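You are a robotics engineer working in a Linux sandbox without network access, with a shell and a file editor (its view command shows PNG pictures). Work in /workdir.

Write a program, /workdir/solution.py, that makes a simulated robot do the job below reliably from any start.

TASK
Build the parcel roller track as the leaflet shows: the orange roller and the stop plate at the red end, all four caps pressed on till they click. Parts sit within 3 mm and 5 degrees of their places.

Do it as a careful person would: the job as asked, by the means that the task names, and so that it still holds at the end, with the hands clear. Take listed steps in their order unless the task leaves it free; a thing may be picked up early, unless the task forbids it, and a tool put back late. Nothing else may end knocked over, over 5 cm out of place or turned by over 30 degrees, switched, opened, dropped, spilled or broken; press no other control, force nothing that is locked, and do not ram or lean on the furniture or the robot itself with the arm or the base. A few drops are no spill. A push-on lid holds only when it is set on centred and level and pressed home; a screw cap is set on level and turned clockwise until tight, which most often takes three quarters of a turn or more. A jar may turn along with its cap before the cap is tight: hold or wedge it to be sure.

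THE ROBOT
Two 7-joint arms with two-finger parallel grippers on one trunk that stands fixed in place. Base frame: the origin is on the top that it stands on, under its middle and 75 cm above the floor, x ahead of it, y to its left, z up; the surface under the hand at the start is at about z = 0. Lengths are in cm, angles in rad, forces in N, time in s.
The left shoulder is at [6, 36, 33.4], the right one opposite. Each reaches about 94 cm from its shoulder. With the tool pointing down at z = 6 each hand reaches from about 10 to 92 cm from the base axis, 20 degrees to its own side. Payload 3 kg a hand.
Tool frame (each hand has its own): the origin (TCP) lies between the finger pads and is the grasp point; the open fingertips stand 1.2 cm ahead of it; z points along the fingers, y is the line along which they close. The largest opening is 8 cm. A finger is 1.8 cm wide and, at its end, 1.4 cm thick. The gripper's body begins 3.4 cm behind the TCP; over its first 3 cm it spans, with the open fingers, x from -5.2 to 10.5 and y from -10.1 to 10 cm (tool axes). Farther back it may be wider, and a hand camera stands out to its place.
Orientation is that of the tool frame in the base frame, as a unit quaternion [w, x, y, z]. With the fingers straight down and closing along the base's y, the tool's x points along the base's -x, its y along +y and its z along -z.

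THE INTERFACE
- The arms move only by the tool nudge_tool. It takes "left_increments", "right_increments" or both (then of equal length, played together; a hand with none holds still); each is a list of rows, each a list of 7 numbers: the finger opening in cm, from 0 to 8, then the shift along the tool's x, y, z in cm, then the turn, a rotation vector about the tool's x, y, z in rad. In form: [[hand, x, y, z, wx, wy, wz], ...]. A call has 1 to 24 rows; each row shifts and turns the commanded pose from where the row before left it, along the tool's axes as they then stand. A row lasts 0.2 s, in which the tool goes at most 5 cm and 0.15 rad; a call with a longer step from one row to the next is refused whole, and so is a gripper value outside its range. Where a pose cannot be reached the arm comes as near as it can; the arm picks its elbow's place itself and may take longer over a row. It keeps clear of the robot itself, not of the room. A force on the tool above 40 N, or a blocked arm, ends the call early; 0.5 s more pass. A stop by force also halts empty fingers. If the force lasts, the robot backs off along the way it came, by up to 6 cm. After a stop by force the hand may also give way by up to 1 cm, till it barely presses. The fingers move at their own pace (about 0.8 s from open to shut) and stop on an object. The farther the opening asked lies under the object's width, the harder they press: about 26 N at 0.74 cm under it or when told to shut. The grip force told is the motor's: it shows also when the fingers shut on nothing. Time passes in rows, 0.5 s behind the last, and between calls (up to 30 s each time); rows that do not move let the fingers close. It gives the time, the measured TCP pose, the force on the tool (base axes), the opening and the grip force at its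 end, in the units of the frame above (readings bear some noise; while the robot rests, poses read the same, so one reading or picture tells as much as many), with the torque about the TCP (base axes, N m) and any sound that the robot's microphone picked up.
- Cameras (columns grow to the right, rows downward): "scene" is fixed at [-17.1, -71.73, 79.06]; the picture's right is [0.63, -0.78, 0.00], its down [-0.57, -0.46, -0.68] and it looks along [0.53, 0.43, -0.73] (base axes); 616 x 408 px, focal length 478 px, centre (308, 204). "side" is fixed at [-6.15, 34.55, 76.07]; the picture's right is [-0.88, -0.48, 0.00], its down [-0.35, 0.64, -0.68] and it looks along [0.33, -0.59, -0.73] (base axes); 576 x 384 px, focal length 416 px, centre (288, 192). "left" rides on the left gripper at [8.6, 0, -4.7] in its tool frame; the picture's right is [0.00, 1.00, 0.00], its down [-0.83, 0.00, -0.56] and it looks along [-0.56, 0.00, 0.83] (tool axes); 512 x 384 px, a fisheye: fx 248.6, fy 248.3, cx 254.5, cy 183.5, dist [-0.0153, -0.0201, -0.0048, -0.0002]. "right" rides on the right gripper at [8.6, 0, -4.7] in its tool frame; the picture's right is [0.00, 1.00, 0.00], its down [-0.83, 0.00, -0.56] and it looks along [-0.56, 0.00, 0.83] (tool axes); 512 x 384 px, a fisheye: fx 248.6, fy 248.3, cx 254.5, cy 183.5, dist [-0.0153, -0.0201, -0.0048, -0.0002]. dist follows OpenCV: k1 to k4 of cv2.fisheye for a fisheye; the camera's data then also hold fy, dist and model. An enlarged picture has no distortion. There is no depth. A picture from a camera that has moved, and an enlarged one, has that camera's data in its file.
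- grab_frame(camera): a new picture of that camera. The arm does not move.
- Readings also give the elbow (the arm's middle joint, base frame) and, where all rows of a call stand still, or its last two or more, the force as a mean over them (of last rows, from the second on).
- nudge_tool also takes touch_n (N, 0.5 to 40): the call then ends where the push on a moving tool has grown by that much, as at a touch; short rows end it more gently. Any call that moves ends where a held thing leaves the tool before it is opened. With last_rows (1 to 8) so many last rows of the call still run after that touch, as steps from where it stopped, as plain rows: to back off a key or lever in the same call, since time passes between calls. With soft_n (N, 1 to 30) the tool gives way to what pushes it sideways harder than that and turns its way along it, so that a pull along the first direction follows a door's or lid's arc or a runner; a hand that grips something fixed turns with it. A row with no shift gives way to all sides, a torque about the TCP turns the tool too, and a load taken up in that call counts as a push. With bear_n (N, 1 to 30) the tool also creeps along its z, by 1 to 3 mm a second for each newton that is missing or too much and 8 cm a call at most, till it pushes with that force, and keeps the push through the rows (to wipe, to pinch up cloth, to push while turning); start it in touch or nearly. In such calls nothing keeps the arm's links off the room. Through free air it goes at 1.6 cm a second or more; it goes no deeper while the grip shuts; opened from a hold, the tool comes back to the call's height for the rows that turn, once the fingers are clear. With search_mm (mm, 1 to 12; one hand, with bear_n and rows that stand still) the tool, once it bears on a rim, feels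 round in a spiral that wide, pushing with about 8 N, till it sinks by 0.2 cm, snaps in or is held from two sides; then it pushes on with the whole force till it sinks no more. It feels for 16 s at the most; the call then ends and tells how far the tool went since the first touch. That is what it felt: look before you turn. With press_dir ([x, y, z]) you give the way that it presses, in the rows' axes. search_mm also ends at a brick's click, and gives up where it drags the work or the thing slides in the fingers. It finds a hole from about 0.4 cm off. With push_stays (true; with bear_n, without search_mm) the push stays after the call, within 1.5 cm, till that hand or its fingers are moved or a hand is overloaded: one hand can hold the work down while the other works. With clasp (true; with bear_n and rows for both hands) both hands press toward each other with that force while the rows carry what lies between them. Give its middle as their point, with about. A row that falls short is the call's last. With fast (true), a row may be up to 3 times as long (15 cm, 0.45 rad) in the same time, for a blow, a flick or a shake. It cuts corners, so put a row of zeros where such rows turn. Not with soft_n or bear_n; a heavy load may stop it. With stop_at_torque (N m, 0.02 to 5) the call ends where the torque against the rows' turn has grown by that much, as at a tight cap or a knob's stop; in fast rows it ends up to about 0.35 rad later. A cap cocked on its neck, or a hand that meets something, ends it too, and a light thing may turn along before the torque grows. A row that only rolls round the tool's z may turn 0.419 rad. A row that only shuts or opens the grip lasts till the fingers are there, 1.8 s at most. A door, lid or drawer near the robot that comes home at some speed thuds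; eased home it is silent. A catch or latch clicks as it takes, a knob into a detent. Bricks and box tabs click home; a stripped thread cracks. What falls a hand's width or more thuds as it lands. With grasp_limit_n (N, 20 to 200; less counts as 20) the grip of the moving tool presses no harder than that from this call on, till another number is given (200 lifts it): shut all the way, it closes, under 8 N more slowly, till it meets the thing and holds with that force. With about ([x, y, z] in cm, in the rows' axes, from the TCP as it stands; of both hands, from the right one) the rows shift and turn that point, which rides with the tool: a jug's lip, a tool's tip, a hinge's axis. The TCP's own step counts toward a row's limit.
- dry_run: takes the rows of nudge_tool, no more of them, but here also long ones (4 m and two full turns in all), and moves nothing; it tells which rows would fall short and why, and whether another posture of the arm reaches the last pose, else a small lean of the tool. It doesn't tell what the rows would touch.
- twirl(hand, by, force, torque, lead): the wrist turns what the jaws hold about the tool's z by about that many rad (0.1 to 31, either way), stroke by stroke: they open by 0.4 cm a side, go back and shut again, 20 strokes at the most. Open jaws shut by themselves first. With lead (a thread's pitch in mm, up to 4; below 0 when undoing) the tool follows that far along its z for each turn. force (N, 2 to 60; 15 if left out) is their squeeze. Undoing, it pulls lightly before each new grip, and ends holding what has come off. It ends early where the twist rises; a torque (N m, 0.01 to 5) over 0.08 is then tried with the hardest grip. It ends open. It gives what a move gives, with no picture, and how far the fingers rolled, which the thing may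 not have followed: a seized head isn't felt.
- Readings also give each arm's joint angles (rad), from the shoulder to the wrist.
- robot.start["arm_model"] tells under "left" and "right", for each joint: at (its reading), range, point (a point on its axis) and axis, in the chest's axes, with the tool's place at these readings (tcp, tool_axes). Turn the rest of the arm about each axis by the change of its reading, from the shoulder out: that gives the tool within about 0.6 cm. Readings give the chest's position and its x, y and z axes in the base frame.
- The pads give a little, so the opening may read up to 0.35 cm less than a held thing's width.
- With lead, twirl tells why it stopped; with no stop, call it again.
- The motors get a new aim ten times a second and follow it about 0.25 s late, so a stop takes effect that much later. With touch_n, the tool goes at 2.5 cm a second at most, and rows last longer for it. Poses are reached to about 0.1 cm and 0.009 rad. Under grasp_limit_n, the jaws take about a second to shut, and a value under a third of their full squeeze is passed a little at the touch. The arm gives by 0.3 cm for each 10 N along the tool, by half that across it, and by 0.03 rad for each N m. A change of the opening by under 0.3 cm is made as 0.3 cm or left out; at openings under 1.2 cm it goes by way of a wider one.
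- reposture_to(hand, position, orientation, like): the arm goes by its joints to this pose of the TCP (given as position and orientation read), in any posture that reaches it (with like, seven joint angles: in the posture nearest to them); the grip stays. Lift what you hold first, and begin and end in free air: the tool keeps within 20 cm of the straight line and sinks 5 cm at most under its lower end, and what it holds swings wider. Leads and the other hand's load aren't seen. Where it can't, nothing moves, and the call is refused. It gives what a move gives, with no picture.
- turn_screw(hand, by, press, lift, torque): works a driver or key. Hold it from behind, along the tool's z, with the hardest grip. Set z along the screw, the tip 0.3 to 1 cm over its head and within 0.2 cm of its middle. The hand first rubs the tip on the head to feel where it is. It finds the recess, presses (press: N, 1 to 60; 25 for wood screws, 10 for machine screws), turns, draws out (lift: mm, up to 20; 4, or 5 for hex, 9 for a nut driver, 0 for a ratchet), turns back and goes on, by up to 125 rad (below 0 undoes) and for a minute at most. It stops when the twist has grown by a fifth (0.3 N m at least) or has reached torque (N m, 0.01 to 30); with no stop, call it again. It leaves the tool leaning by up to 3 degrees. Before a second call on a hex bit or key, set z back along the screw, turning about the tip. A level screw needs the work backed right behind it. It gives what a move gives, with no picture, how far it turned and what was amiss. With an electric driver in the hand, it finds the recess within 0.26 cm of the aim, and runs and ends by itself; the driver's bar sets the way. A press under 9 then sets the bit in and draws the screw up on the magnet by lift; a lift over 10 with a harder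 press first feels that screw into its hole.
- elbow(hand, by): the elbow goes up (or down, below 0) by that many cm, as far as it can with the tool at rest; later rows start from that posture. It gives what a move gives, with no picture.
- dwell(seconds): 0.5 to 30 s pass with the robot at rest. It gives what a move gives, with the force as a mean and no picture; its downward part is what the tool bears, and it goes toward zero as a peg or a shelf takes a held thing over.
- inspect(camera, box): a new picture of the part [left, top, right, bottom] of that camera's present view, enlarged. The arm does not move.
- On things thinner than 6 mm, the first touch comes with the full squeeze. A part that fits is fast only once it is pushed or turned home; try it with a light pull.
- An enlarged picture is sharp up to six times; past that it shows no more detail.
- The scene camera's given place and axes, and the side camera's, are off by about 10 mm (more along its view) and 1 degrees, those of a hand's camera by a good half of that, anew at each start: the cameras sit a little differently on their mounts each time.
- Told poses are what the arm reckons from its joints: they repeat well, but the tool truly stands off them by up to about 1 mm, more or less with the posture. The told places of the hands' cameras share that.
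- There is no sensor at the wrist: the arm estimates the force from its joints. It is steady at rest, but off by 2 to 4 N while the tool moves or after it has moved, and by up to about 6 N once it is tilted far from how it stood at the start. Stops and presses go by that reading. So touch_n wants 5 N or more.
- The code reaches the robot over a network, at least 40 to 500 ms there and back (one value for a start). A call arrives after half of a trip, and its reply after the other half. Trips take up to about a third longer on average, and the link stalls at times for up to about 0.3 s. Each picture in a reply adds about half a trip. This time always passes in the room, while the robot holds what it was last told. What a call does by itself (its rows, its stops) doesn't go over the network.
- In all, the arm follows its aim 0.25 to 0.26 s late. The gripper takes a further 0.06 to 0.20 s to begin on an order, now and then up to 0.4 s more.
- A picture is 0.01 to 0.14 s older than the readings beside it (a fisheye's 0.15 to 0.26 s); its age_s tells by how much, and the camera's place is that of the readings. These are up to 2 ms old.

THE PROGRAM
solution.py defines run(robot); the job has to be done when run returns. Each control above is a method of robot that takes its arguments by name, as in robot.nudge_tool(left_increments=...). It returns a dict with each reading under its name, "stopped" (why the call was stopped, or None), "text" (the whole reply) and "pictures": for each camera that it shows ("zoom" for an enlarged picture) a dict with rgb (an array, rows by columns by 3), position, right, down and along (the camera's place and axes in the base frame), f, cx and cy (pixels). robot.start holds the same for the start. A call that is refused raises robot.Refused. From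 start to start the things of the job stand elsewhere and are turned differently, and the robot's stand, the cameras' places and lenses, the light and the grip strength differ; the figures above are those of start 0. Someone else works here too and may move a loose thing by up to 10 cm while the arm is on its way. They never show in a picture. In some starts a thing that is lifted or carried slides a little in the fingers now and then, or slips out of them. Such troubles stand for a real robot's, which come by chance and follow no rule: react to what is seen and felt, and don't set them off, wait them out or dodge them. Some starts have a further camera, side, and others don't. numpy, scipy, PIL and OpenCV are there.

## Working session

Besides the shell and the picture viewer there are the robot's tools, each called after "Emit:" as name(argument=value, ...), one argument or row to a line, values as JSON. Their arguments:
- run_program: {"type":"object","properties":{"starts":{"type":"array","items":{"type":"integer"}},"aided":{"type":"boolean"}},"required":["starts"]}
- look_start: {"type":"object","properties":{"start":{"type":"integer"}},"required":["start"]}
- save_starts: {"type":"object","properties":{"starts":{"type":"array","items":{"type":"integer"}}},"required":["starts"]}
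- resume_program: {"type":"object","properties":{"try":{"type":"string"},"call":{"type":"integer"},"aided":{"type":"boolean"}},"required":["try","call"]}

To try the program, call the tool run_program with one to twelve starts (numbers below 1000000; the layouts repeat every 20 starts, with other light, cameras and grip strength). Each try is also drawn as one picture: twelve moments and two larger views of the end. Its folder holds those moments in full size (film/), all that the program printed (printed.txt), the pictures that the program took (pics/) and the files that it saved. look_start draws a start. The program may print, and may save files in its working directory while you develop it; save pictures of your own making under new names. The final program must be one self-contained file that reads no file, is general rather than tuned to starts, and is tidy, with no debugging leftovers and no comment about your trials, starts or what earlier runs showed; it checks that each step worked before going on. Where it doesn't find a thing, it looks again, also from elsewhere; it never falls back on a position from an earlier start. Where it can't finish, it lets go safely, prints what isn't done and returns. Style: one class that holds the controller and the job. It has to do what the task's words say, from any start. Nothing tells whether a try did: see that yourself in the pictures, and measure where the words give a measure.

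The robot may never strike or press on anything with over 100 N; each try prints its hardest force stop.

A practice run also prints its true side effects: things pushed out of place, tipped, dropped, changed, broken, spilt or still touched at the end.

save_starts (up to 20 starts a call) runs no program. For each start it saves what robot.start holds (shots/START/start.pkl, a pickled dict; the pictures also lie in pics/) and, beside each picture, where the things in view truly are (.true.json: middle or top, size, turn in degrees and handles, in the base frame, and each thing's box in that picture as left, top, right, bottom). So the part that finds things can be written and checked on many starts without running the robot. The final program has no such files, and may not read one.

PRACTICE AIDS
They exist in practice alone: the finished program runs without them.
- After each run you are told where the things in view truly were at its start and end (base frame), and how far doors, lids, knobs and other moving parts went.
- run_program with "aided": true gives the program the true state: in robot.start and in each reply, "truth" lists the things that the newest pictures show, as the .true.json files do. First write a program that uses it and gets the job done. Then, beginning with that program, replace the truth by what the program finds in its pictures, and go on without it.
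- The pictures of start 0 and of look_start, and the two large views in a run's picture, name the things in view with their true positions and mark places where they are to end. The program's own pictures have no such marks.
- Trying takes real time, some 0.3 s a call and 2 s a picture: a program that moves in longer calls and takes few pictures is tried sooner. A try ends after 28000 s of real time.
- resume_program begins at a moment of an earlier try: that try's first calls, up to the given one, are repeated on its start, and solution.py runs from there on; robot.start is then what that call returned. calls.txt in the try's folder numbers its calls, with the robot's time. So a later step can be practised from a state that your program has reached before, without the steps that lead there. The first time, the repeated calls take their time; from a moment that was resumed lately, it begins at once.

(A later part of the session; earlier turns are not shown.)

Emit:
run_program(
  starts=[24,26,27,28,29,30,36,37,39,40,41,42],
  aided=false,
)

```text
start 24: the program ran to its end; ended at 854 s after 653 calls; force stops 0; side effects: none; picture: runs/035_start24/film.png
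truly, at the start (base frame, cm): slotted rail middle [25.3, -4.9, 2.0], turned 179.0 degrees; yellow guide bar middle [29.8, 6.4, 1.7], turned 0.0 degrees; slotted rail middle [29.8, 1.2, 2.0], turned 0.0 degrees; yellow guide bar middle [29.8, 11.6, 1.7], turned 0.0 degrees; blue roller middle [22.4, -45.6, 2.1], turned -90.0 degrees; blue roller middle [22.4, -58.6, 2.1], turned -90.0 degrees; blue roller middle [37.2, -45.6, 2.1], turned -90.0 degrees; blue roller middle [37.2, -52.1, 2.1], turned -90.0 degrees; orange brake roller middle [22.4, -52.1, 2.1], turned -90.0 degrees; red stop plate middle [40.3, -13.5, 3.9], turned 0.0 degrees; green ramp middle [39.2, -33.0, 2.2], turned 0.0 degrees; push cap middle [37.1, -12.0, 1.5], turned 77.0 degrees; push cap middle [36.9, -18.0, 1.5], turned 5.0 degrees; push cap middle [34.8, -32.5, 1.5], turned -90.0 degrees; push cap middle [34.8, -38.0, 1.5], turned -90.0 degrees; track leaflet middle [55.2, -24.0, 13.3], turned -90.0 degrees
truly, at the end (base frame, cm): slotted rail middle [29.5, -24.0, 2.8], turned 90.0 degrees; yellow guide bar middle [17.8, -24.1, 5.3], turned 90.0 degrees; slotted rail middle [17.8, -24.1, 2.8], turned -90.0 degrees; yellow guide bar middle [29.5, -24.0, 5.3], turned -90.0 degrees; blue roller middle [23.6, -15.5, 3.3], turned -90.0 degrees; blue roller middle [23.6, -24.0, 3.3], turned -90.0 degrees; blue roller middle [23.7, -19.8, 3.3], turned -90.0 degrees; blue roller middle [23.6, -28.4, 3.3], turned -90.0 degrees; orange brake roller middle [23.7, -32.7, 3.3], turned -90.0 degrees; red stop plate middle [23.7, -35.6, 4.5], turned -90.0 degrees; green ramp middle [23.7, -11.4, 3.0], turned -90.0 degrees; push cap middle [17.8, -10.6, 7.3], turned 124.0 degrees; push cap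 middle [29.4, -10.6, 7.3], turned 62.0 degrees; push cap middle [29.4, -37.4, 7.3], turned -131.0 degrees; push cap middle [17.8, -37.4, 7.3], turned -42.0 degrees; washcloth middle [23.0, -79.8, 2.2], its own corners [[21.9, -84.6, 0.3], [29.1, -75.8, 0.3], [19.6, -77.7, 3.9], [13.7, -86.8, 0.3]], 28% lying open
rail: the part slipped in the fingers
The track is built.

start 26: the program ran to its end; ended at 936 s after 592 calls; force stops 0; side effects: none; picture: runs/035_start26/film.png
truly, at the start (base frame, cm): slotted rail middle [29.8, -4.0, 2.0], turned 0.0 degrees; yellow guide bar middle [34.5, 6.7, 1.7], turned 178.0 degrees; slotted rail middle [38.0, 1.1, 2.0], turned -176.0 degrees; yellow guide bar middle [28.7, 15.5, 1.7], turned 12.0 degrees; blue roller middle [22.4, -45.6, 2.1], turned -90.0 degrees; blue roller middle [22.4, -58.6, 2.1], turned -90.0 degrees; blue roller middle [37.2, -45.6, 2.1], turned -90.0 degrees; blue roller middle [37.2, -52.1, 2.1], turned -90.0 degrees; orange brake roller middle [22.4, -52.1, 2.1], turned -90.0 degrees; red stop plate middle [40.3, -13.5, 3.9], turned 0.0 degrees; green ramp middle [39.2, -33.0, 2.2], turned 0.0 degrees; push cap middle [34.8, -10.0, 1.5], turned -90.0 degrees; push cap middle [36.4, -15.9, 1.5], turned -11.0 degrees; push cap middle [34.8, -32.5, 1.5], turned -90.0 degrees; push cap middle [34.8, -38.0, 1.5], turned -90.0 degrees; track leaflet middle [55.2, -24.0, 13.3], turned -90.0 degrees
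truly, at the end (base frame, cm): slotted rail middle [17.7, -24.1, 2.8], turned 90.0 degrees; yellow guide bar middle [29.4, -23.9, 5.3], turned 91.0 degrees; slotted rail middle [29.4, -24.0, 2.8], turned 91.0 degrees; yellow guide bar middle [17.7, -24.0, 5.3], turned 91.0 degrees; blue roller middle [23.5, -15.5, 3.3], turned -90.0 degrees; blue roller middle [23.6, -24.1, 3.3], turned -90.0 degrees; blue roller middle [23.5, -19.8, 3.3], turned -90.0 degrees; blue roller middle [23.5, -28.4, 3.3], turned -90.0 degrees; orange brake roller middle [23.7, -32.7, 3.3], turned -90.0 degrees; red stop plate middle [23.6, -35.6, 4.5], turned -90.0 degrees; green ramp middle [23.5, -11.3, 3.0], turned -90.0 degrees; push cap middle [17.8, -37.5, 7.3], turned 171.0 degrees; push cap middle [29.4, -37.3, 7.3], turned -29.0 degrees; push cap middle [17.6, -10.7, 7.3], turned -2.0 degrees; push cap middle [29.2, -10.5, 7.3], turned 0.0 degrees; washcloth middle [23.0, -79.8, 2.2], its own corners [[21.9, -84.6, 0.3], [29.1, -75.8, 0.3], [19.6, -77.7, 3.9], [13.7, -86.8, 0.3]], 28% lying open
ramp: the part is not between the fingers
The track is built.

start 27: the program ran to its end; ended at 770 s after 596 calls; force stops 0; side effects: none; picture: runs/035_start27/film.png
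truly, at the start (base frame, cm): slotted rail middle [29.8, -4.0, 2.0], turned 0.0 degrees; yellow guide bar middle [29.8, 6.4, 1.7], turned 0.0 degrees; slotted rail middle [29.8, 1.2, 2.0], turned 0.0 degrees; yellow guide bar middle [29.8, 11.6, 1.7], turned 0.0 degrees; blue roller middle [22.4, -45.6, 2.1], turned -90.0 degrees; blue roller middle [22.4, -58.6, 2.1], turned -90.0 degrees; blue roller middle [37.2, -45.6, 2.1], turned -90.0 degrees; blue roller middle [37.2, -52.1, 2.1], turned -90.0 degrees; orange brake roller middle [22.4, -52.1, 2.1], turned -90.0 degrees; red stop plate middle [40.3, -13.5, 3.9], turned 0.0 degrees; green ramp middle [41.6, -27.9, 2.2], turned 6.0 degrees; push cap middle [37.5, -9.7, 1.5], turned 93.0 degrees; push cap middle [36.0, -19.3, 1.5], turned -54.0 degrees; push cap middle [34.8, -32.5, 1.5], turned -90.0 degrees; push cap middle [34.8, -38.0, 1.5], turned -90.0 degrees; track leaflet middle [55.2, -24.0, 13.3], turned -90.0 degrees
truly, at the end (base frame, cm): slotted rail middle [17.7, -24.0, 2.8], turned -90.0 degrees; yellow guide bar middle [17.8, -24.0, 5.3], turned 90.0 degrees; slotted rail middle [29.4, -24.0, 2.8], turned -90.0 degrees; yellow guide bar middle [29.5, -24.0, 5.3], turned -90.0 degrees; blue roller middle [23.5, -15.4, 3.3], turned -90.0 degrees; blue roller middle [23.5, -19.8, 3.3], turned -90.0 degrees; blue roller middle [23.6, -28.3, 3.3], turned -90.0 degrees; blue roller middle [23.6, -24.0, 3.3], turned -90.0 degrees; orange brake roller middle [23.6, -32.6, 3.3], turned -90.0 degrees; red stop plate middle [23.6, -35.6, 4.5], turned -90.0 degrees; green ramp middle [23.6, -11.3, 3.0], turned -90.0 degrees; push cap middle [29.4, -37.4, 7.3], turned 63.0 degrees; push cap middle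 [17.8, -10.6, 7.3], turned 16.0 degrees; push cap middle [29.4, -10.6, 7.3], turned -20.0 degrees; push cap middle [17.8, -37.4, 7.3], turned -50.0 degrees; washcloth middle [23.0, -79.8, 2.2], its own corners [[21.9, -84.6, 0.3], [29.1, -75.8, 0.3], [19.6, -77.7, 3.9], [13.7, -86.8, 0.3]], 28% lying open
The track is built.

start 28: the program ran to its end; ended at 721 s after 562 calls; force stops 0; side effects: none; picture: runs/035_start28/film.png
truly, at the start (base frame, cm): slotted rail middle [29.8, -4.0, 2.0], turned 0.0 degrees; yellow guide bar middle [29.8, 6.4, 1.7], turned 0.0 degrees; slotted rail middle [29.8, 1.2, 2.0], turned 0.0 degrees; yellow guide bar middle [29.8, 11.6, 1.7], turned 0.0 degrees; blue roller middle [22.4, -45.6, 2.1], turned -90.0 degrees; blue roller middle [22.4, -58.6, 2.1], turned -90.0 degrees; blue roller middle [37.2, -45.6, 2.1], turned -90.0 degrees; blue roller middle [37.2, -52.1, 2.1], turned -90.0 degrees; orange brake roller middle [22.4, -52.1, 2.1], turned -90.0 degrees; red stop plate middle [40.3, -13.5, 3.9], turned 0.0 degrees; green ramp middle [39.2, -33.0, 2.2], turned 0.0 degrees; push cap middle [37.1, -7.5, 1.5], turned 19.0 degrees; push cap middle [35.5, -19.9, 1.5], turned -60.0 degrees; push cap middle [34.3, -27.3, 1.5], turned 156.0 degrees; push cap middle [34.8, -38.0, 1.5], turned -90.0 degrees; track leaflet middle [55.2, -24.0, 13.3], turned -90.0 degrees
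truly, at the end (base frame, cm): slotted rail middle [17.7, -24.1, 2.8], turned -90.0 degrees; yellow guide bar middle [17.7, -23.9, 5.3], turned 90.0 degrees; slotted rail middle [29.4, -24.0, 2.8], turned -90.0 degrees; yellow guide bar middle [29.5, -24.0, 5.3], turned -90.0 degrees; blue roller middle [23.5, -15.5, 3.3], turned -90.0 degrees; blue roller middle [23.5, -19.8, 3.3], turned -90.0 degrees; blue roller middle [23.6, -24.1, 3.3], turned -90.0 degrees; blue roller middle [23.6, -28.4, 3.3], turned -90.0 degrees; orange brake roller middle [23.6, -32.7, 3.3], turned -90.0 degrees; red stop plate middle [23.6, -35.6, 4.5], turned -90.0 degrees; green ramp middle [23.6, -11.4, 3.0], turned -90.0 degrees; push cap middle [17.8, -37.4, 7.3], turned -90.0 degrees; push cap middle [17.8, -10.6, 7.3], turned 10.0 degrees; push cap middle [29.4, -37.4, 7.3], turned 126.0 degrees; push cap middle [29.4, -10.6, 7.3], turned -1.0 degrees; washcloth middle [23.0, -79.8, 2.2], its own corners [[21.9, -84.6, 0.3], [29.1, -75.8, 0.3], [19.6, -77.7, 3.9], [13.7, -86.8, 0.3]], 28% lying open
The track is built.

start 29: the program ran to its end; ended at 739 s after 596 calls; force stops 0; side effects: none; picture: runs/035_start29/film.png
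truly, at the start (base frame, cm): slotted rail middle [29.8, -4.0, 2.0], turned 0.0 degrees; yellow guide bar middle [29.8, 6.4, 1.7], turned 0.0 degrees; slotted rail middle [29.8, 1.2, 2.0], turned 0.0 degrees; yellow guide bar middle [29.8, 11.6, 1.7], turned 0.0 degrees; blue roller middle [22.4, -45.6, 2.1], turned -90.0 degrees; blue roller middle [22.4, -58.6, 2.1], turned -90.0 degrees; blue roller middle [37.2, -45.6, 2.1], turned -90.0 degrees; blue roller middle [37.2, -52.1, 2.1], turned -90.0 degrees; orange brake roller middle [22.4, -52.1, 2.1], turned -90.0 degrees; red stop plate middle [40.3, -13.5, 3.9], turned 0.0 degrees; green ramp middle [39.2, -33.0, 2.2], turned 0.0 degrees; push cap middle [35.5, -15.0, 1.5], turned -41.0 degrees; push cap middle [36.4, -20.4, 1.5], turned 85.0 degrees; push cap middle [34.8, -32.5, 1.5], turned -90.0 degrees; push cap middle [34.8, -38.0, 1.5], turned -90.0 degrees; track leaflet middle [55.2, -24.0, 13.3], turned -90.0 degrees
truly, at the end (base frame, cm): slotted rail middle [17.8, -24.1, 2.8], turned -90.0 degrees; yellow guide bar middle [17.7, -24.0, 5.3], turned 90.0 degrees; slotted rail middle [29.5, -24.1, 2.8], turned -90.0 degrees; yellow guide bar middle [29.5, -24.1, 5.3], turned -90.0 degrees; blue roller middle [23.7, -15.5, 3.3], turned -90.0 degrees; blue roller middle [23.6, -19.8, 3.3], turned -90.0 degrees; blue roller middle [23.7, -24.1, 3.3], turned -90.0 degrees; blue roller middle [23.7, -28.4, 3.3], turned -90.0 degrees; orange brake roller middle [23.6, -32.6, 3.3], turned -90.0 degrees; red stop plate middle [23.7, -35.7, 4.5], turned -90.0 degrees; green ramp middle [23.7, -11.4, 3.0], turned -90.0 degrees; push cap middle [29.4, -37.4, 7.3], turned -71.0 degrees; push cap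 middle [17.8, -10.6, 7.3], turned 154.0 degrees; push cap middle [29.4, -10.6, 7.3], turned -14.0 degrees; push cap middle [17.8, -37.4, 7.3], turned -29.0 degrees; washcloth middle [23.0, -79.8, 2.2], its own corners [[21.9, -84.6, 0.3], [29.1, -75.8, 0.3], [19.6, -77.7, 3.9], [13.7, -86.8, 0.3]], 28% lying open
truly, parts that move: right drawer of the table slides from 0 (shut) to 310 (open) mm: 0 at the start, 0 to 0 on the way, 0 at the end
The track is built.

start 30: the program ran to its end; ended at 1039 s after 595 calls; force stops 0; side effects: none; picture: runs/035_start30/film.png
truly, at the start (base frame, cm): slotted rail middle [29.8, -4.0, 2.0], turned 0.0 degrees; yellow guide bar middle [29.8, 6.4, 1.7], turned 0.0 degrees; slotted rail middle [29.8, 1.2, 2.0], turned 0.0 degrees; yellow guide bar middle [29.8, 11.6, 1.7], turned 0.0 degrees; blue roller middle [22.4, -45.6, 2.1], turned -90.0 degrees; blue roller middle [22.4, -58.6, 2.1], turned -90.0 degrees; blue roller middle [37.2, -45.6, 2.1], turned -90.0 degrees; blue roller middle [37.2, -52.1, 2.1], turned -90.0 degrees; orange brake roller middle [22.4, -52.1, 2.1], turned -90.0 degrees; red stop plate middle [40.3, -13.5, 3.9], turned 0.0 degrees; green ramp middle [39.2, -33.0, 2.2], turned 0.0 degrees; push cap middle [34.8, -11.9, 1.5], turned 176.0 degrees; push cap middle [34.8, -15.5, 1.5], turned -90.0 degrees; push cap middle [34.8, -32.5, 1.5], turned -90.0 degrees; push cap middle [34.8, -38.0, 1.5], turned -90.0 degrees; track leaflet middle [55.2, -24.0, 13.3], turned -90.0 degrees
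truly, at the end (base frame, cm): slotted rail middle [17.7, -24.0, 2.8], turned -90.0 degrees; yellow guide bar middle [17.7, -24.0, 5.3], turned 90.0 degrees; slotted rail middle [29.5, -24.0, 2.8], turned 90.0 degrees; yellow guide bar middle [29.5, -24.0, 5.3], turned -90.0 degrees; blue roller middle [23.5, -15.4, 3.3], turned -90.0 degrees; blue roller middle [23.6, -24.1, 3.3], turned -90.0 degrees; blue roller middle [23.6, -19.8, 3.3], turned -90.0 degrees; blue roller middle [23.6, -28.4, 3.3], turned -90.0 degrees; orange brake roller middle [23.6, -32.7, 3.3], turned -90.0 degrees; red stop plate middle [23.6, -35.7, 4.5], turned -90.0 degrees; green ramp middle [23.6, -11.4, 3.0], turned -90.0 degrees; push cap middle [17.8, -37.4, 7.3], turned 106.0 degrees; push cap middle [17.7, -10.6, 7.3], turned -11.0 degrees; push cap middle [29.4, -37.4, 7.3], turned -129.0 degrees; push cap middle [29.3, -10.6, 7.3], turned 1.0 degrees; washcloth middle [23.0, -79.8, 2.2], its own corners [[21.9, -84.6, 0.3], [29.1, -75.8, 0.3], [19.6, -77.7, 3.9], [13.7, -86.8, 0.3]], 28% lying open
The track is built.

start 36: the program ran to its end; ended at 819 s after 574 calls; force stops 0; side effects: none; picture: runs/035_start36/film.png
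truly, at the start (base frame, cm): slotted rail middle [29.8, -4.0, 2.0], turned 0.0 degrees; yellow guide bar middle [29.8, 6.4, 1.7], turned 0.0 degrees; slotted rail middle [29.8, 1.2, 2.0], turned 0.0 degrees; yellow guide bar middle [32.3, 15.3, 1.7], turned 26.0 degrees; blue roller middle [22.4, -45.6, 2.1], turned -90.0 degrees; blue roller middle [22.4, -58.6, 2.1], turned -90.0 degrees; blue roller middle [37.2, -45.6, 2.1], turned -90.0 degrees; blue roller middle [37.2, -52.1, 2.1], turned -90.0 degrees; orange brake roller middle [22.4, -52.1, 2.1], turned -90.0 degrees; red stop plate middle [40.3, -13.5, 3.9], turned 0.0 degrees; green ramp middle [39.2, -33.0, 2.2], turned 0.0 degrees; push cap middle [34.1, -11.9, 1.5], turned 5.0 degrees; push cap middle [34.2, -17.6, 1.5], turned -154.0 degrees; push cap middle [34.8, -32.5, 1.5], turned -90.0 degrees; push cap middle [34.8, -38.0, 1.5], turned -90.0 degrees; track leaflet middle [55.4, -23.1, 13.3], turned -90.0 degrees
truly, at the end (base frame, cm): slotted rail middle [17.8, -24.1, 2.8], turned -90.0 degrees; yellow guide bar middle [17.8, -24.0, 5.3], turned 90.0 degrees; slotted rail middle [29.5, -24.1, 2.8], turned -90.0 degrees; yellow guide bar middle [29.5, -23.9, 5.3], turned 90.0 degrees; blue roller middle [23.6, -15.5, 3.3], turned -90.0 degrees; blue roller middle [23.6, -19.8, 3.3], turned -90.0 degrees; blue roller middle [23.6, -24.1, 3.3], turned -90.0 degrees; blue roller middle [23.6, -28.4, 3.3], turned -90.0 degrees; orange brake roller middle [23.7, -32.7, 3.3], turned -90.0 degrees; red stop plate middle [23.6, -35.7, 4.5], turned -90.0 degrees; green ramp middle [23.6, -11.4, 3.0], turned -90.0 degrees; push cap middle [17.8, -37.4, 7.3], turned -55.0 degrees; push cap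 middle [17.8, -10.6, 7.3], turned -72.0 degrees; push cap middle [29.4, -37.4, 7.3], turned -129.0 degrees; push cap middle [29.4, -10.6, 7.3], turned -1.0 degrees; washcloth middle [23.0, -79.8, 2.2], its own corners [[21.9, -84.6, 0.3], [29.1, -75.8, 0.3], [19.6, -77.7, 3.9], [13.7, -86.8, 0.3]], 28% lying open
The track is built.

start 37: the program ran to its end; ended at 932 s after 597 calls; force stops 0; side effects: none; picture: runs/035_start37/film.png
truly, at the start (base frame, cm): slotted rail middle [29.8, -4.0, 2.0], turned 0.0 degrees; yellow guide bar middle [29.8, 6.4, 1.7], turned 0.0 degrees; slotted rail middle [29.8, 1.2, 2.0], turned 0.0 degrees; yellow guide bar middle [31.8, 13.5, 1.7], turned 12.0 degrees; blue roller middle [22.4, -45.6, 2.1], turned -90.0 degrees; blue roller middle [22.4, -58.6, 2.1], turned -90.0 degrees; blue roller middle [37.2, -45.6, 2.1], turned -90.0 degrees; blue roller middle [37.2, -52.1, 2.1], turned -90.0 degrees; orange brake roller middle [22.4, -52.1, 2.1], turned -90.0 degrees; red stop plate middle [40.3, -13.5, 3.9], turned 0.0 degrees; green ramp middle [39.2, -33.0, 2.2], turned 0.0 degrees; push cap middle [34.8, -10.0, 1.5], turned -90.0 degrees; push cap middle [36.6, -16.3, 1.5], turned 66.0 degrees; push cap middle [34.8, -32.5, 1.5], turned -90.0 degrees; push cap middle [33.8, -38.1, 1.5], turned -144.0 degrees; track leaflet middle [55.2, -24.0, 13.3], turned -90.0 degrees
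truly, at the end (base frame, cm): slotted rail middle [17.7, -24.0, 2.8], turned -90.0 degrees; yellow guide bar middle [29.5, -24.0, 5.3], turned -90.0 degrees; slotted rail middle [29.5, -24.0, 2.8], turned -90.0 degrees; yellow guide bar middle [17.7, -23.9, 5.3], turned 90.0 degrees; blue roller middle [23.5, -15.4, 3.3], turned -90.0 degrees; blue roller middle [23.7, -24.0, 3.3], turned -90.0 degrees; blue roller middle [23.6, -19.8, 3.3], turned -90.0 degrees; blue roller middle [23.6, -28.4, 3.3], turned -90.0 degrees; orange brake roller middle [23.7, -32.7, 3.3], turned -90.0 degrees; red stop plate middle [23.6, -35.6, 4.5], turned -90.0 degrees; green ramp middle [23.6, -11.4, 3.0], turned -90.0 degrees; push cap middle [17.8, -37.4, 7.3], turned 170.0 degrees; push cap middle [29.4, -37.4, 7.3], turned 46.0 degrees; push cap middle [17.8, -10.6, 7.3], turned 1.0 degrees; push cap middle [29.4, -10.6, 7.3], turned -64.0 degrees; washcloth middle [23.0, -79.8, 2.2], its own corners [[21.9, -84.6, 0.3], [29.1, -75.8, 0.3], [19.6, -77.7, 3.9], [13.7, -86.8, 0.3]], 28% lying open
cap: the part is no longer where it was
The track is built.

start 39: the program ran to its end; ended at 826 s after 565 calls; force stops 0; side effects: none; picture: runs/035_start39/film.png
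truly, at the start (base frame, cm): slotted rail middle [29.8, -4.0, 2.0], turned 0.0 degrees; yellow guide bar middle [29.8, 6.4, 1.7], turned 0.0 degrees; slotted rail middle [29.8, 1.2, 2.0], turned 0.0 degrees; yellow guide bar middle [29.8, 11.6, 1.7], turned 0.0 degrees; blue roller middle [22.4, -45.6, 2.1], turned -90.0 degrees; blue roller middle [22.4, -58.6, 2.1], turned -90.0 degrees; blue roller middle [37.2, -45.6, 2.1], turned -90.0 degrees; blue roller middle [37.2, -52.1, 2.1], turned -90.0 degrees; orange brake roller middle [22.4, -52.1, 2.1], turned -90.0 degrees; red stop plate middle [40.3, -13.5, 3.9], turned 0.0 degrees; green ramp middle [39.2, -33.0, 2.2], turned 0.0 degrees; push cap middle [36.7, -12.6, 1.5], turned 138.0 degrees; push cap middle [35.6, -21.3, 1.5], turned -2.0 degrees; push cap middle [34.3, -29.8, 1.5], turned -22.0 degrees; push cap middle [34.2, -39.4, 1.5], turned 128.0 degrees; track leaflet middle [55.2, -24.0, 13.3], turned -90.0 degrees
truly, at the end (base frame, cm): slotted rail middle [17.7, -24.0, 2.8], turned -90.0 degrees; yellow guide bar middle [17.9, -23.9, 5.3], turned 90.0 degrees; slotted rail middle [29.4, -24.0, 2.8], turned 90.0 degrees; yellow guide bar middle [29.5, -24.0, 5.3], turned -90.0 degrees; blue roller middle [23.6, -15.4, 3.3], turned -90.0 degrees; blue roller middle [23.6, -19.7, 3.3], turned -90.0 degrees; blue roller middle [23.6, -24.0, 3.3], turned -90.0 degrees; blue roller middle [23.7, -28.3, 3.3], turned -90.0 degrees; orange brake roller middle [23.7, -32.6, 3.3], turned -90.0 degrees; red stop plate middle [23.6, -35.6, 4.5], turned -90.0 degrees; green ramp middle [23.6, -11.3, 3.0], turned -90.0 degrees; push cap middle [17.8, -10.6, 7.3], turned -174.0 degrees; push cap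 middle [29.4, -37.4, 7.3], turned -22.0 degrees; push cap middle [29.4, -10.6, 7.3], turned 57.0 degrees; push cap middle [17.8, -37.4, 7.3], turned 158.0 degrees; washcloth middle [23.0, -79.8, 2.2], its own corners [[21.9, -84.6, 0.3], [29.1, -75.8, 0.3], [19.6, -77.7, 3.9], [13.7, -86.8, 0.3]], 28% lying open
The track is built.

start 40: the program ran to its end; ended at 1024 s after 594 calls; force stops 0; side effects: none; picture: runs/035_start40/film.png
truly, at the start (base frame, cm): slotted rail middle [29.8, -4.0, 2.0], turned 0.0 degrees; yellow guide bar middle [29.8, 6.4, 1.7], turned 0.0 degrees; slotted rail middle [29.8, 1.2, 2.0], turned 0.0 degrees; yellow guide bar middle [29.8, 11.6, 1.7], turned 0.0 degrees; blue roller middle [22.4, -45.6, 2.1], turned -90.0 degrees; blue roller middle [22.4, -58.6, 2.1], turned -90.0 degrees; blue roller middle [37.2, -45.6, 2.1], turned -90.0 degrees; blue roller middle [37.2, -52.1, 2.1], turned -90.0 degrees; orange brake roller middle [22.4, -52.1, 2.1], turned -90.0 degrees; red stop plate middle [40.3, -13.5, 3.9], turned 0.0 degrees; green ramp middle [39.2, -33.0, 2.2], turned 0.0 degrees; push cap middle [34.8, -10.0, 1.5], turned -90.0 degrees; push cap middle [36.8, -21.0, 1.5], turned 55.0 degrees; push cap middle [34.8, -32.5, 1.5], turned -90.0 degrees; push cap middle [33.6, -35.8, 1.5], turned 94.0 degrees; track leaflet middle [55.2, -24.0, 13.3], turned -90.0 degrees
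truly, at the end (base frame, cm): slotted rail middle [17.7, -24.1, 2.8], turned -90.0 degrees; yellow guide bar middle [17.7, -24.0, 5.3], turned 90.0 degrees; slotted rail middle [29.5, -24.0, 2.8], turned -90.0 degrees; yellow guide bar middle [29.4, -24.0, 5.3], turned -90.0 degrees; blue roller middle [23.6, -15.5, 3.3], turned -90.0 degrees; blue roller middle [23.6, -24.1, 3.3], turned -90.0 degrees; blue roller middle [23.6, -19.8, 3.3], turned -90.0 degrees; blue roller middle [23.6, -28.3, 3.3], turned -90.0 degrees; orange brake roller middle [23.5, -32.7, 3.3], turned -90.0 degrees; red stop plate middle [23.6, -35.6, 4.5], turned -90.0 degrees; green ramp middle [23.6, -11.4, 3.0], turned -90.0 degrees; push cap middle [17.8, -37.4, 7.3], turned -179.0 degrees; push cap middle [17.8, -10.6, 7.3], turned 115.0 degrees; push cap middle [29.4, -37.4, 7.3], turned -150.0 degrees; push cap middle [29.4, -10.6, 7.3], turned -176.0 degrees; washcloth middle [23.0, -79.8, 2.2], its own corners [[21.9, -84.6, 0.3], [29.1, -75.8, 0.3], [19.6, -77.7, 3.9], [13.7, -86.8, 0.3]], 28% lying open
The track is built.

start 41: the program ran to its end; ended at 842 s after 636 calls; force stops 0; side effects: none; picture: runs/035_start41/film.png
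truly, at the start (base frame, cm): slotted rail middle [29.8, -4.0, 2.0], turned 0.0 degrees; yellow guide bar middle [29.8, 6.4, 1.7], turned 0.0 degrees; slotted rail middle [29.8, 1.2, 2.0], turned 0.0 degrees; yellow guide bar middle [36.4, 11.9, 1.7], turned 1.0 degrees; blue roller middle [22.4, -45.6, 2.1], turned -90.0 degrees; blue roller middle [22.4, -58.6, 2.1], turned -90.0 degrees; blue roller middle [37.2, -45.6, 2.1], turned -90.0 degrees; blue roller middle [37.2, -52.1, 2.1], turned -90.0 degrees; orange brake roller middle [22.4, -52.1, 2.1], turned -90.0 degrees; red stop plate middle [40.3, -13.5, 3.9], turned 0.0 degrees; green ramp middle [39.2, -33.0, 2.2], turned 0.0 degrees; push cap middle [34.4, -7.0, 1.5], turned -178.0 degrees; push cap middle [36.8, -18.1, 1.5], turned 14.0 degrees; push cap middle [34.8, -32.5, 1.5], turned -90.0 degrees; push cap middle [34.8, -38.0, 1.5], turned -90.0 degrees; track leaflet middle [55.2, -24.0, 13.3], turned -90.0 degrees
truly, at the end (base frame, cm): slotted rail middle [17.7, -24.0, 2.8], turned -90.0 degrees; yellow guide bar middle [29.5, -24.0, 5.3], turned -90.0 degrees; slotted rail middle [29.4, -24.0, 2.8], turned -90.0 degrees; yellow guide bar middle [17.8, -24.0, 5.3], turned 90.0 degrees; blue roller middle [23.6, -15.4, 3.3], turned -90.0 degrees; blue roller middle [23.6, -19.7, 3.3], turned -90.0 degrees; blue roller middle [23.6, -24.0, 3.3], turned -90.0 degrees; blue roller middle [23.6, -28.3, 3.3], turned -90.0 degrees; orange brake roller middle [23.6, -32.6, 3.3], turned -90.0 degrees; red stop plate middle [23.6, -35.6, 4.5], turned -90.0 degrees; green ramp middle [23.6, -11.3, 3.0], turned -90.0 degrees; push cap middle [17.8, -37.4, 7.3], turned 101.0 degrees; push cap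 middle [17.8, -10.6, 7.3], turned 74.0 degrees; push cap middle [29.4, -37.4, 7.3], turned -130.0 degrees; push cap middle [29.4, -10.6, 7.3], turned 0.0 degrees; washcloth middle [23.0, -79.8, 2.2], its own corners [[21.9, -84.6, 0.3], [29.1, -75.8, 0.3], [19.6, -77.7, 3.9], [13.7, -86.8, 0.3]], 28% lying open
ramp: the part slipped in the fingers
The track is built.

start 42: the program ran to its end; ended at 771 s after 597 calls; force stops 0; side effects: none; picture: runs/035_start42/film.png
truly, at the start (base frame, cm): slotted rail middle [29.8, -4.0, 2.0], turned 0.0 degrees; yellow guide bar middle [29.8, 6.4, 1.7], turned 0.0 degrees; slotted rail middle [29.8, 1.2, 2.0], turned 0.0 degrees; yellow guide bar middle [29.8, 11.6, 1.7], turned 0.0 degrees; blue roller middle [22.4, -45.6, 2.1], turned -90.0 degrees; blue roller middle [22.4, -58.6, 2.1], turned -90.0 degrees; blue roller middle [37.2, -45.6, 2.1], turned -90.0 degrees; blue roller middle [37.2, -52.1, 2.1], turned -90.0 degrees; orange brake roller middle [22.4, -52.1, 2.1], turned -90.0 degrees; red stop plate middle [40.3, -13.5, 3.9], turned 0.0 degrees; green ramp middle [39.2, -33.0, 2.2], turned 0.0 degrees; push cap middle [36.7, -8.8, 1.5], turned 163.0 degrees; push cap middle [36.8, -15.5, 1.5], turned 1.0 degrees; push cap middle [34.1, -29.8, 1.5], turned 69.0 degrees; push cap middle [34.8, -38.0, 1.5], turned -90.0 degrees; track leaflet middle [55.2, -24.0, 13.3], turned -90.0 degrees
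truly, at the end (base frame, cm): slotted rail middle [17.7, -24.1, 2.8], turned -90.0 degrees; yellow guide bar middle [17.8, -24.0, 5.3], turned 90.0 degrees; slotted rail middle [29.4, -24.0, 2.8], turned -90.0 degrees; yellow guide bar middle [29.4, -24.0, 5.3], turned 90.0 degrees; blue roller middle [23.5, -15.5, 3.3], turned -90.0 degrees; blue roller middle [23.6, -24.0, 3.3], turned -90.0 degrees; blue roller middle [23.5, -19.8, 3.3], turned -90.0 degrees; blue roller middle [23.5, -28.4, 3.3], turned -90.0 degrees; orange brake roller middle [23.6, -32.7, 3.3], turned -90.0 degrees; red stop plate middle [23.7, -35.7, 4.5], turned -90.0 degrees; green ramp middle [23.6, -11.4, 3.0], turned -90.0 degrees; push cap middle [17.8, -37.4, 7.3], turned 52.0 degrees; push cap middle [29.4, -37.4, 7.3], turned -19.0 degrees; push cap middle [17.7, -10.6, 7.3], turned 158.0 degrees; push cap middle [29.3, -10.6, 7.3], turned -1.0 degrees; washcloth middle [23.0, -79.8, 2.2], its own corners [[21.9, -84.6, 0.3], [29.1, -75.8, 0.3], [19.6, -77.7, 3.9], [13.7, -86.8, 0.3]], 28% lying open
guide bar: the part is no longer where it was
The track is built.
```

View /workdir/runs/035_start24/film.png

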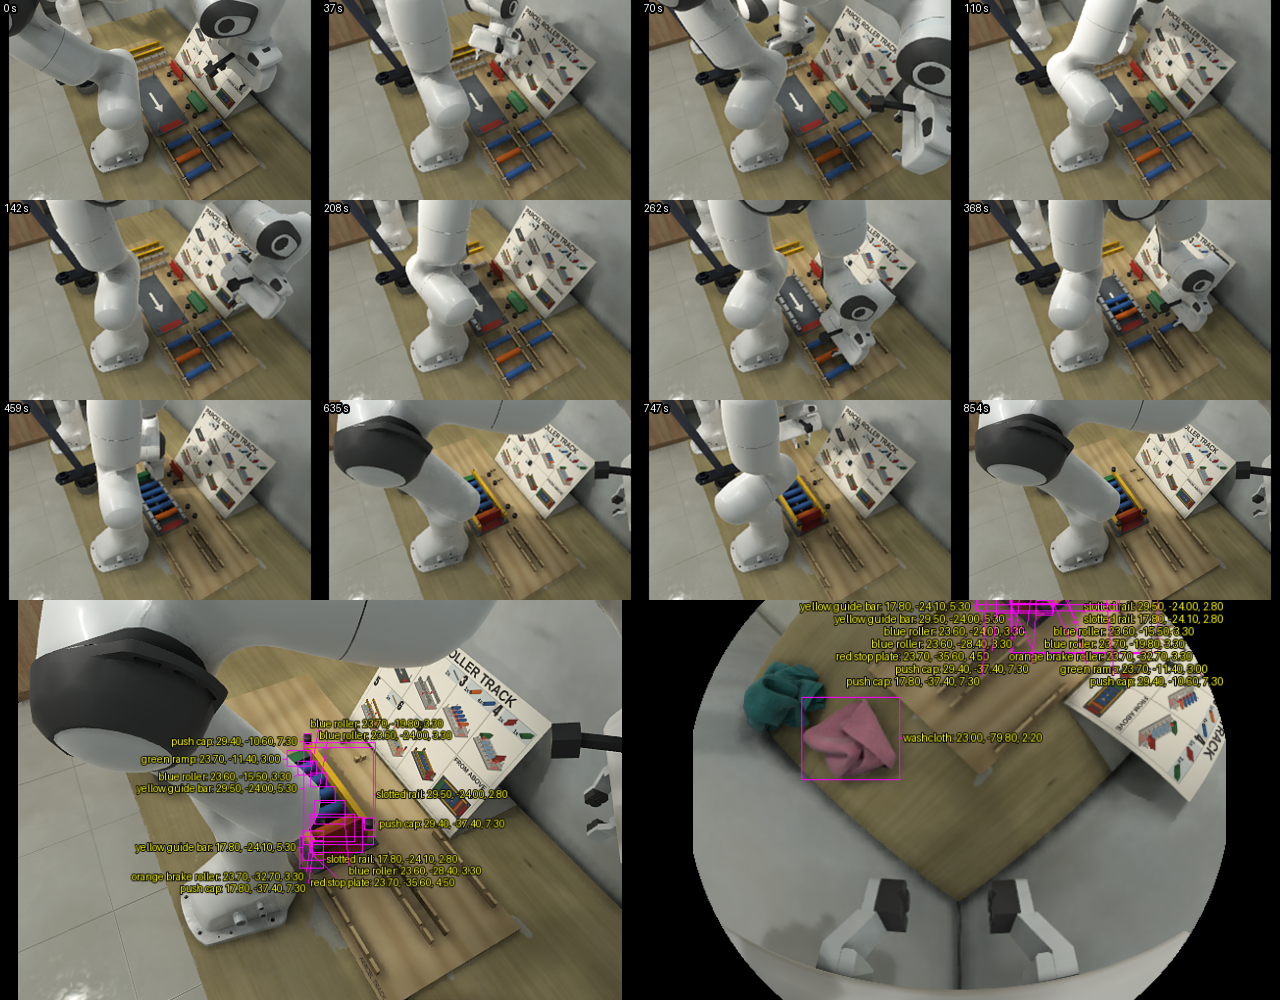

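```bash
cd /workdir; ls runs/035_start24 runs/035_start24/film; for d in runs/035_*; do echo "$d: $(cat $d/printed.txt | tr '\n' '|')"; done; head -c 1500 runs/035_start24/calls.txt
```

```text
runs/035_start24:
calls.txt
film
film.png
pics
printed.txt
solution.py

runs/035_start24/film:
00_0s.png
01_37s.png
02_70s.png
03_110s.png
04_142s.png
05_208s.png
06_262s.png
07_368s.png
08_459s.png
09_635s.png
10_747s.png
11_854s.png
runs/035_start24: rail: the part slipped in the fingers|The track is built.|
runs/035_start26: ramp: the part is not between the fingers|The track is built.|
runs/035_start27: The track is built.|
runs/035_start28: The track is built.|
runs/035_start29: The track is built.|
runs/035_start30: The track is built.|
runs/035_start36: The track is built.|
runs/035_start37: cap: the part is no longer where it was|The track is built.|
runs/035_start39: The track is built.|
runs/035_start40: The track is built.|
runs/035_start41: ramp: the part slipped in the fingers|The track is built.|
runs/035_start42: guide bar: the part is no longer where it was|The track is built.|
1 2.7 s nudge_tool
2 7.5 s nudge_tool
3 7.6 s dry_run
4 11.2 s nudge_tool
5 12.3 s dwell
6 12.4 s grab_frame
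7 14.1 s dry_run
8 16.1 s nudge_tool
9 16.2 s dry_run
10 17.2 s nudge_tool
11 18.3 s dwell
12 18.4 s inspect
13 18.5 s dry_run
14 20.0 s nudge_tool
15 21.1 s dwell
16 21.1 s inspect
17 21.3 s dry_run
18 23.9 s nudge_tool
19 25.0 s dwell
20 25.1 s inspect
21 25.3 s dry_run
22 27.9 s nudge_tool
23 29.0 s dwell
24 29.1 s inspect
25 29.2 s dry_run
26 30.8 s nudge_tool
27 31.9 s dwell
28 32.0 s inspect
29 32.2 s dry_run
30 34.6 s nudge_tool
31 35.7 s dwell
32 35.8 s inspect
33 37.5 s dry_run
34 41.1 s nudge_tool
35 42.2 s dwell
36 42.3 s grab_frame
37 42.5 s dry_run
38 45.3 s nudge_tool
39 46.4 s dwell
40 46.5 s grab_frame
41 46.6 s dry_run
42 49.5 s nudge_tool
43 50.5 s dwell
44 50.6 s grab_frame
45 61.8 s dry_run
46 64.6 s nudge_tool
47 64.7 s dry_run
48 70.3 s nudge_tool
49 71.5 s nudge_tool
50 71.6 s dry_run
51 72.6 s nudge_tool
52 73.7 s dwell
53 73.8 s inspect
54 73.9 s dry_run
55 75.8 s nudge_tool
56 76.8 s dwell
57 76.9 s inspect
58 77.1 s dry_run
59 78.9 s nudge_tool
60 80.0 s dwell
61 80.1 s inspect
62 80.2 s dry_run
63 82.8 s nudge_tool
64 83.9 s dwell
65 84.0 s inspect
66 84.2 s dry_run
67 86.0 s nudge_tool
68 87.1 s dwell
69 87.2 s inspect
70 87.3 s dry_run
71 88.7 s nudge_tool
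72 89.8 s dwell
73 89.9 s inspect
74 94.0 s dry_run
75 94.1 s dry_run
76 94.6 s dry_run
77 94.7 s dry_run
78 95.0 s dry_run
79 95.1 s dry_run
80 95.5 s dry_run
81 95.6 s dry_run
82 95.9 
```

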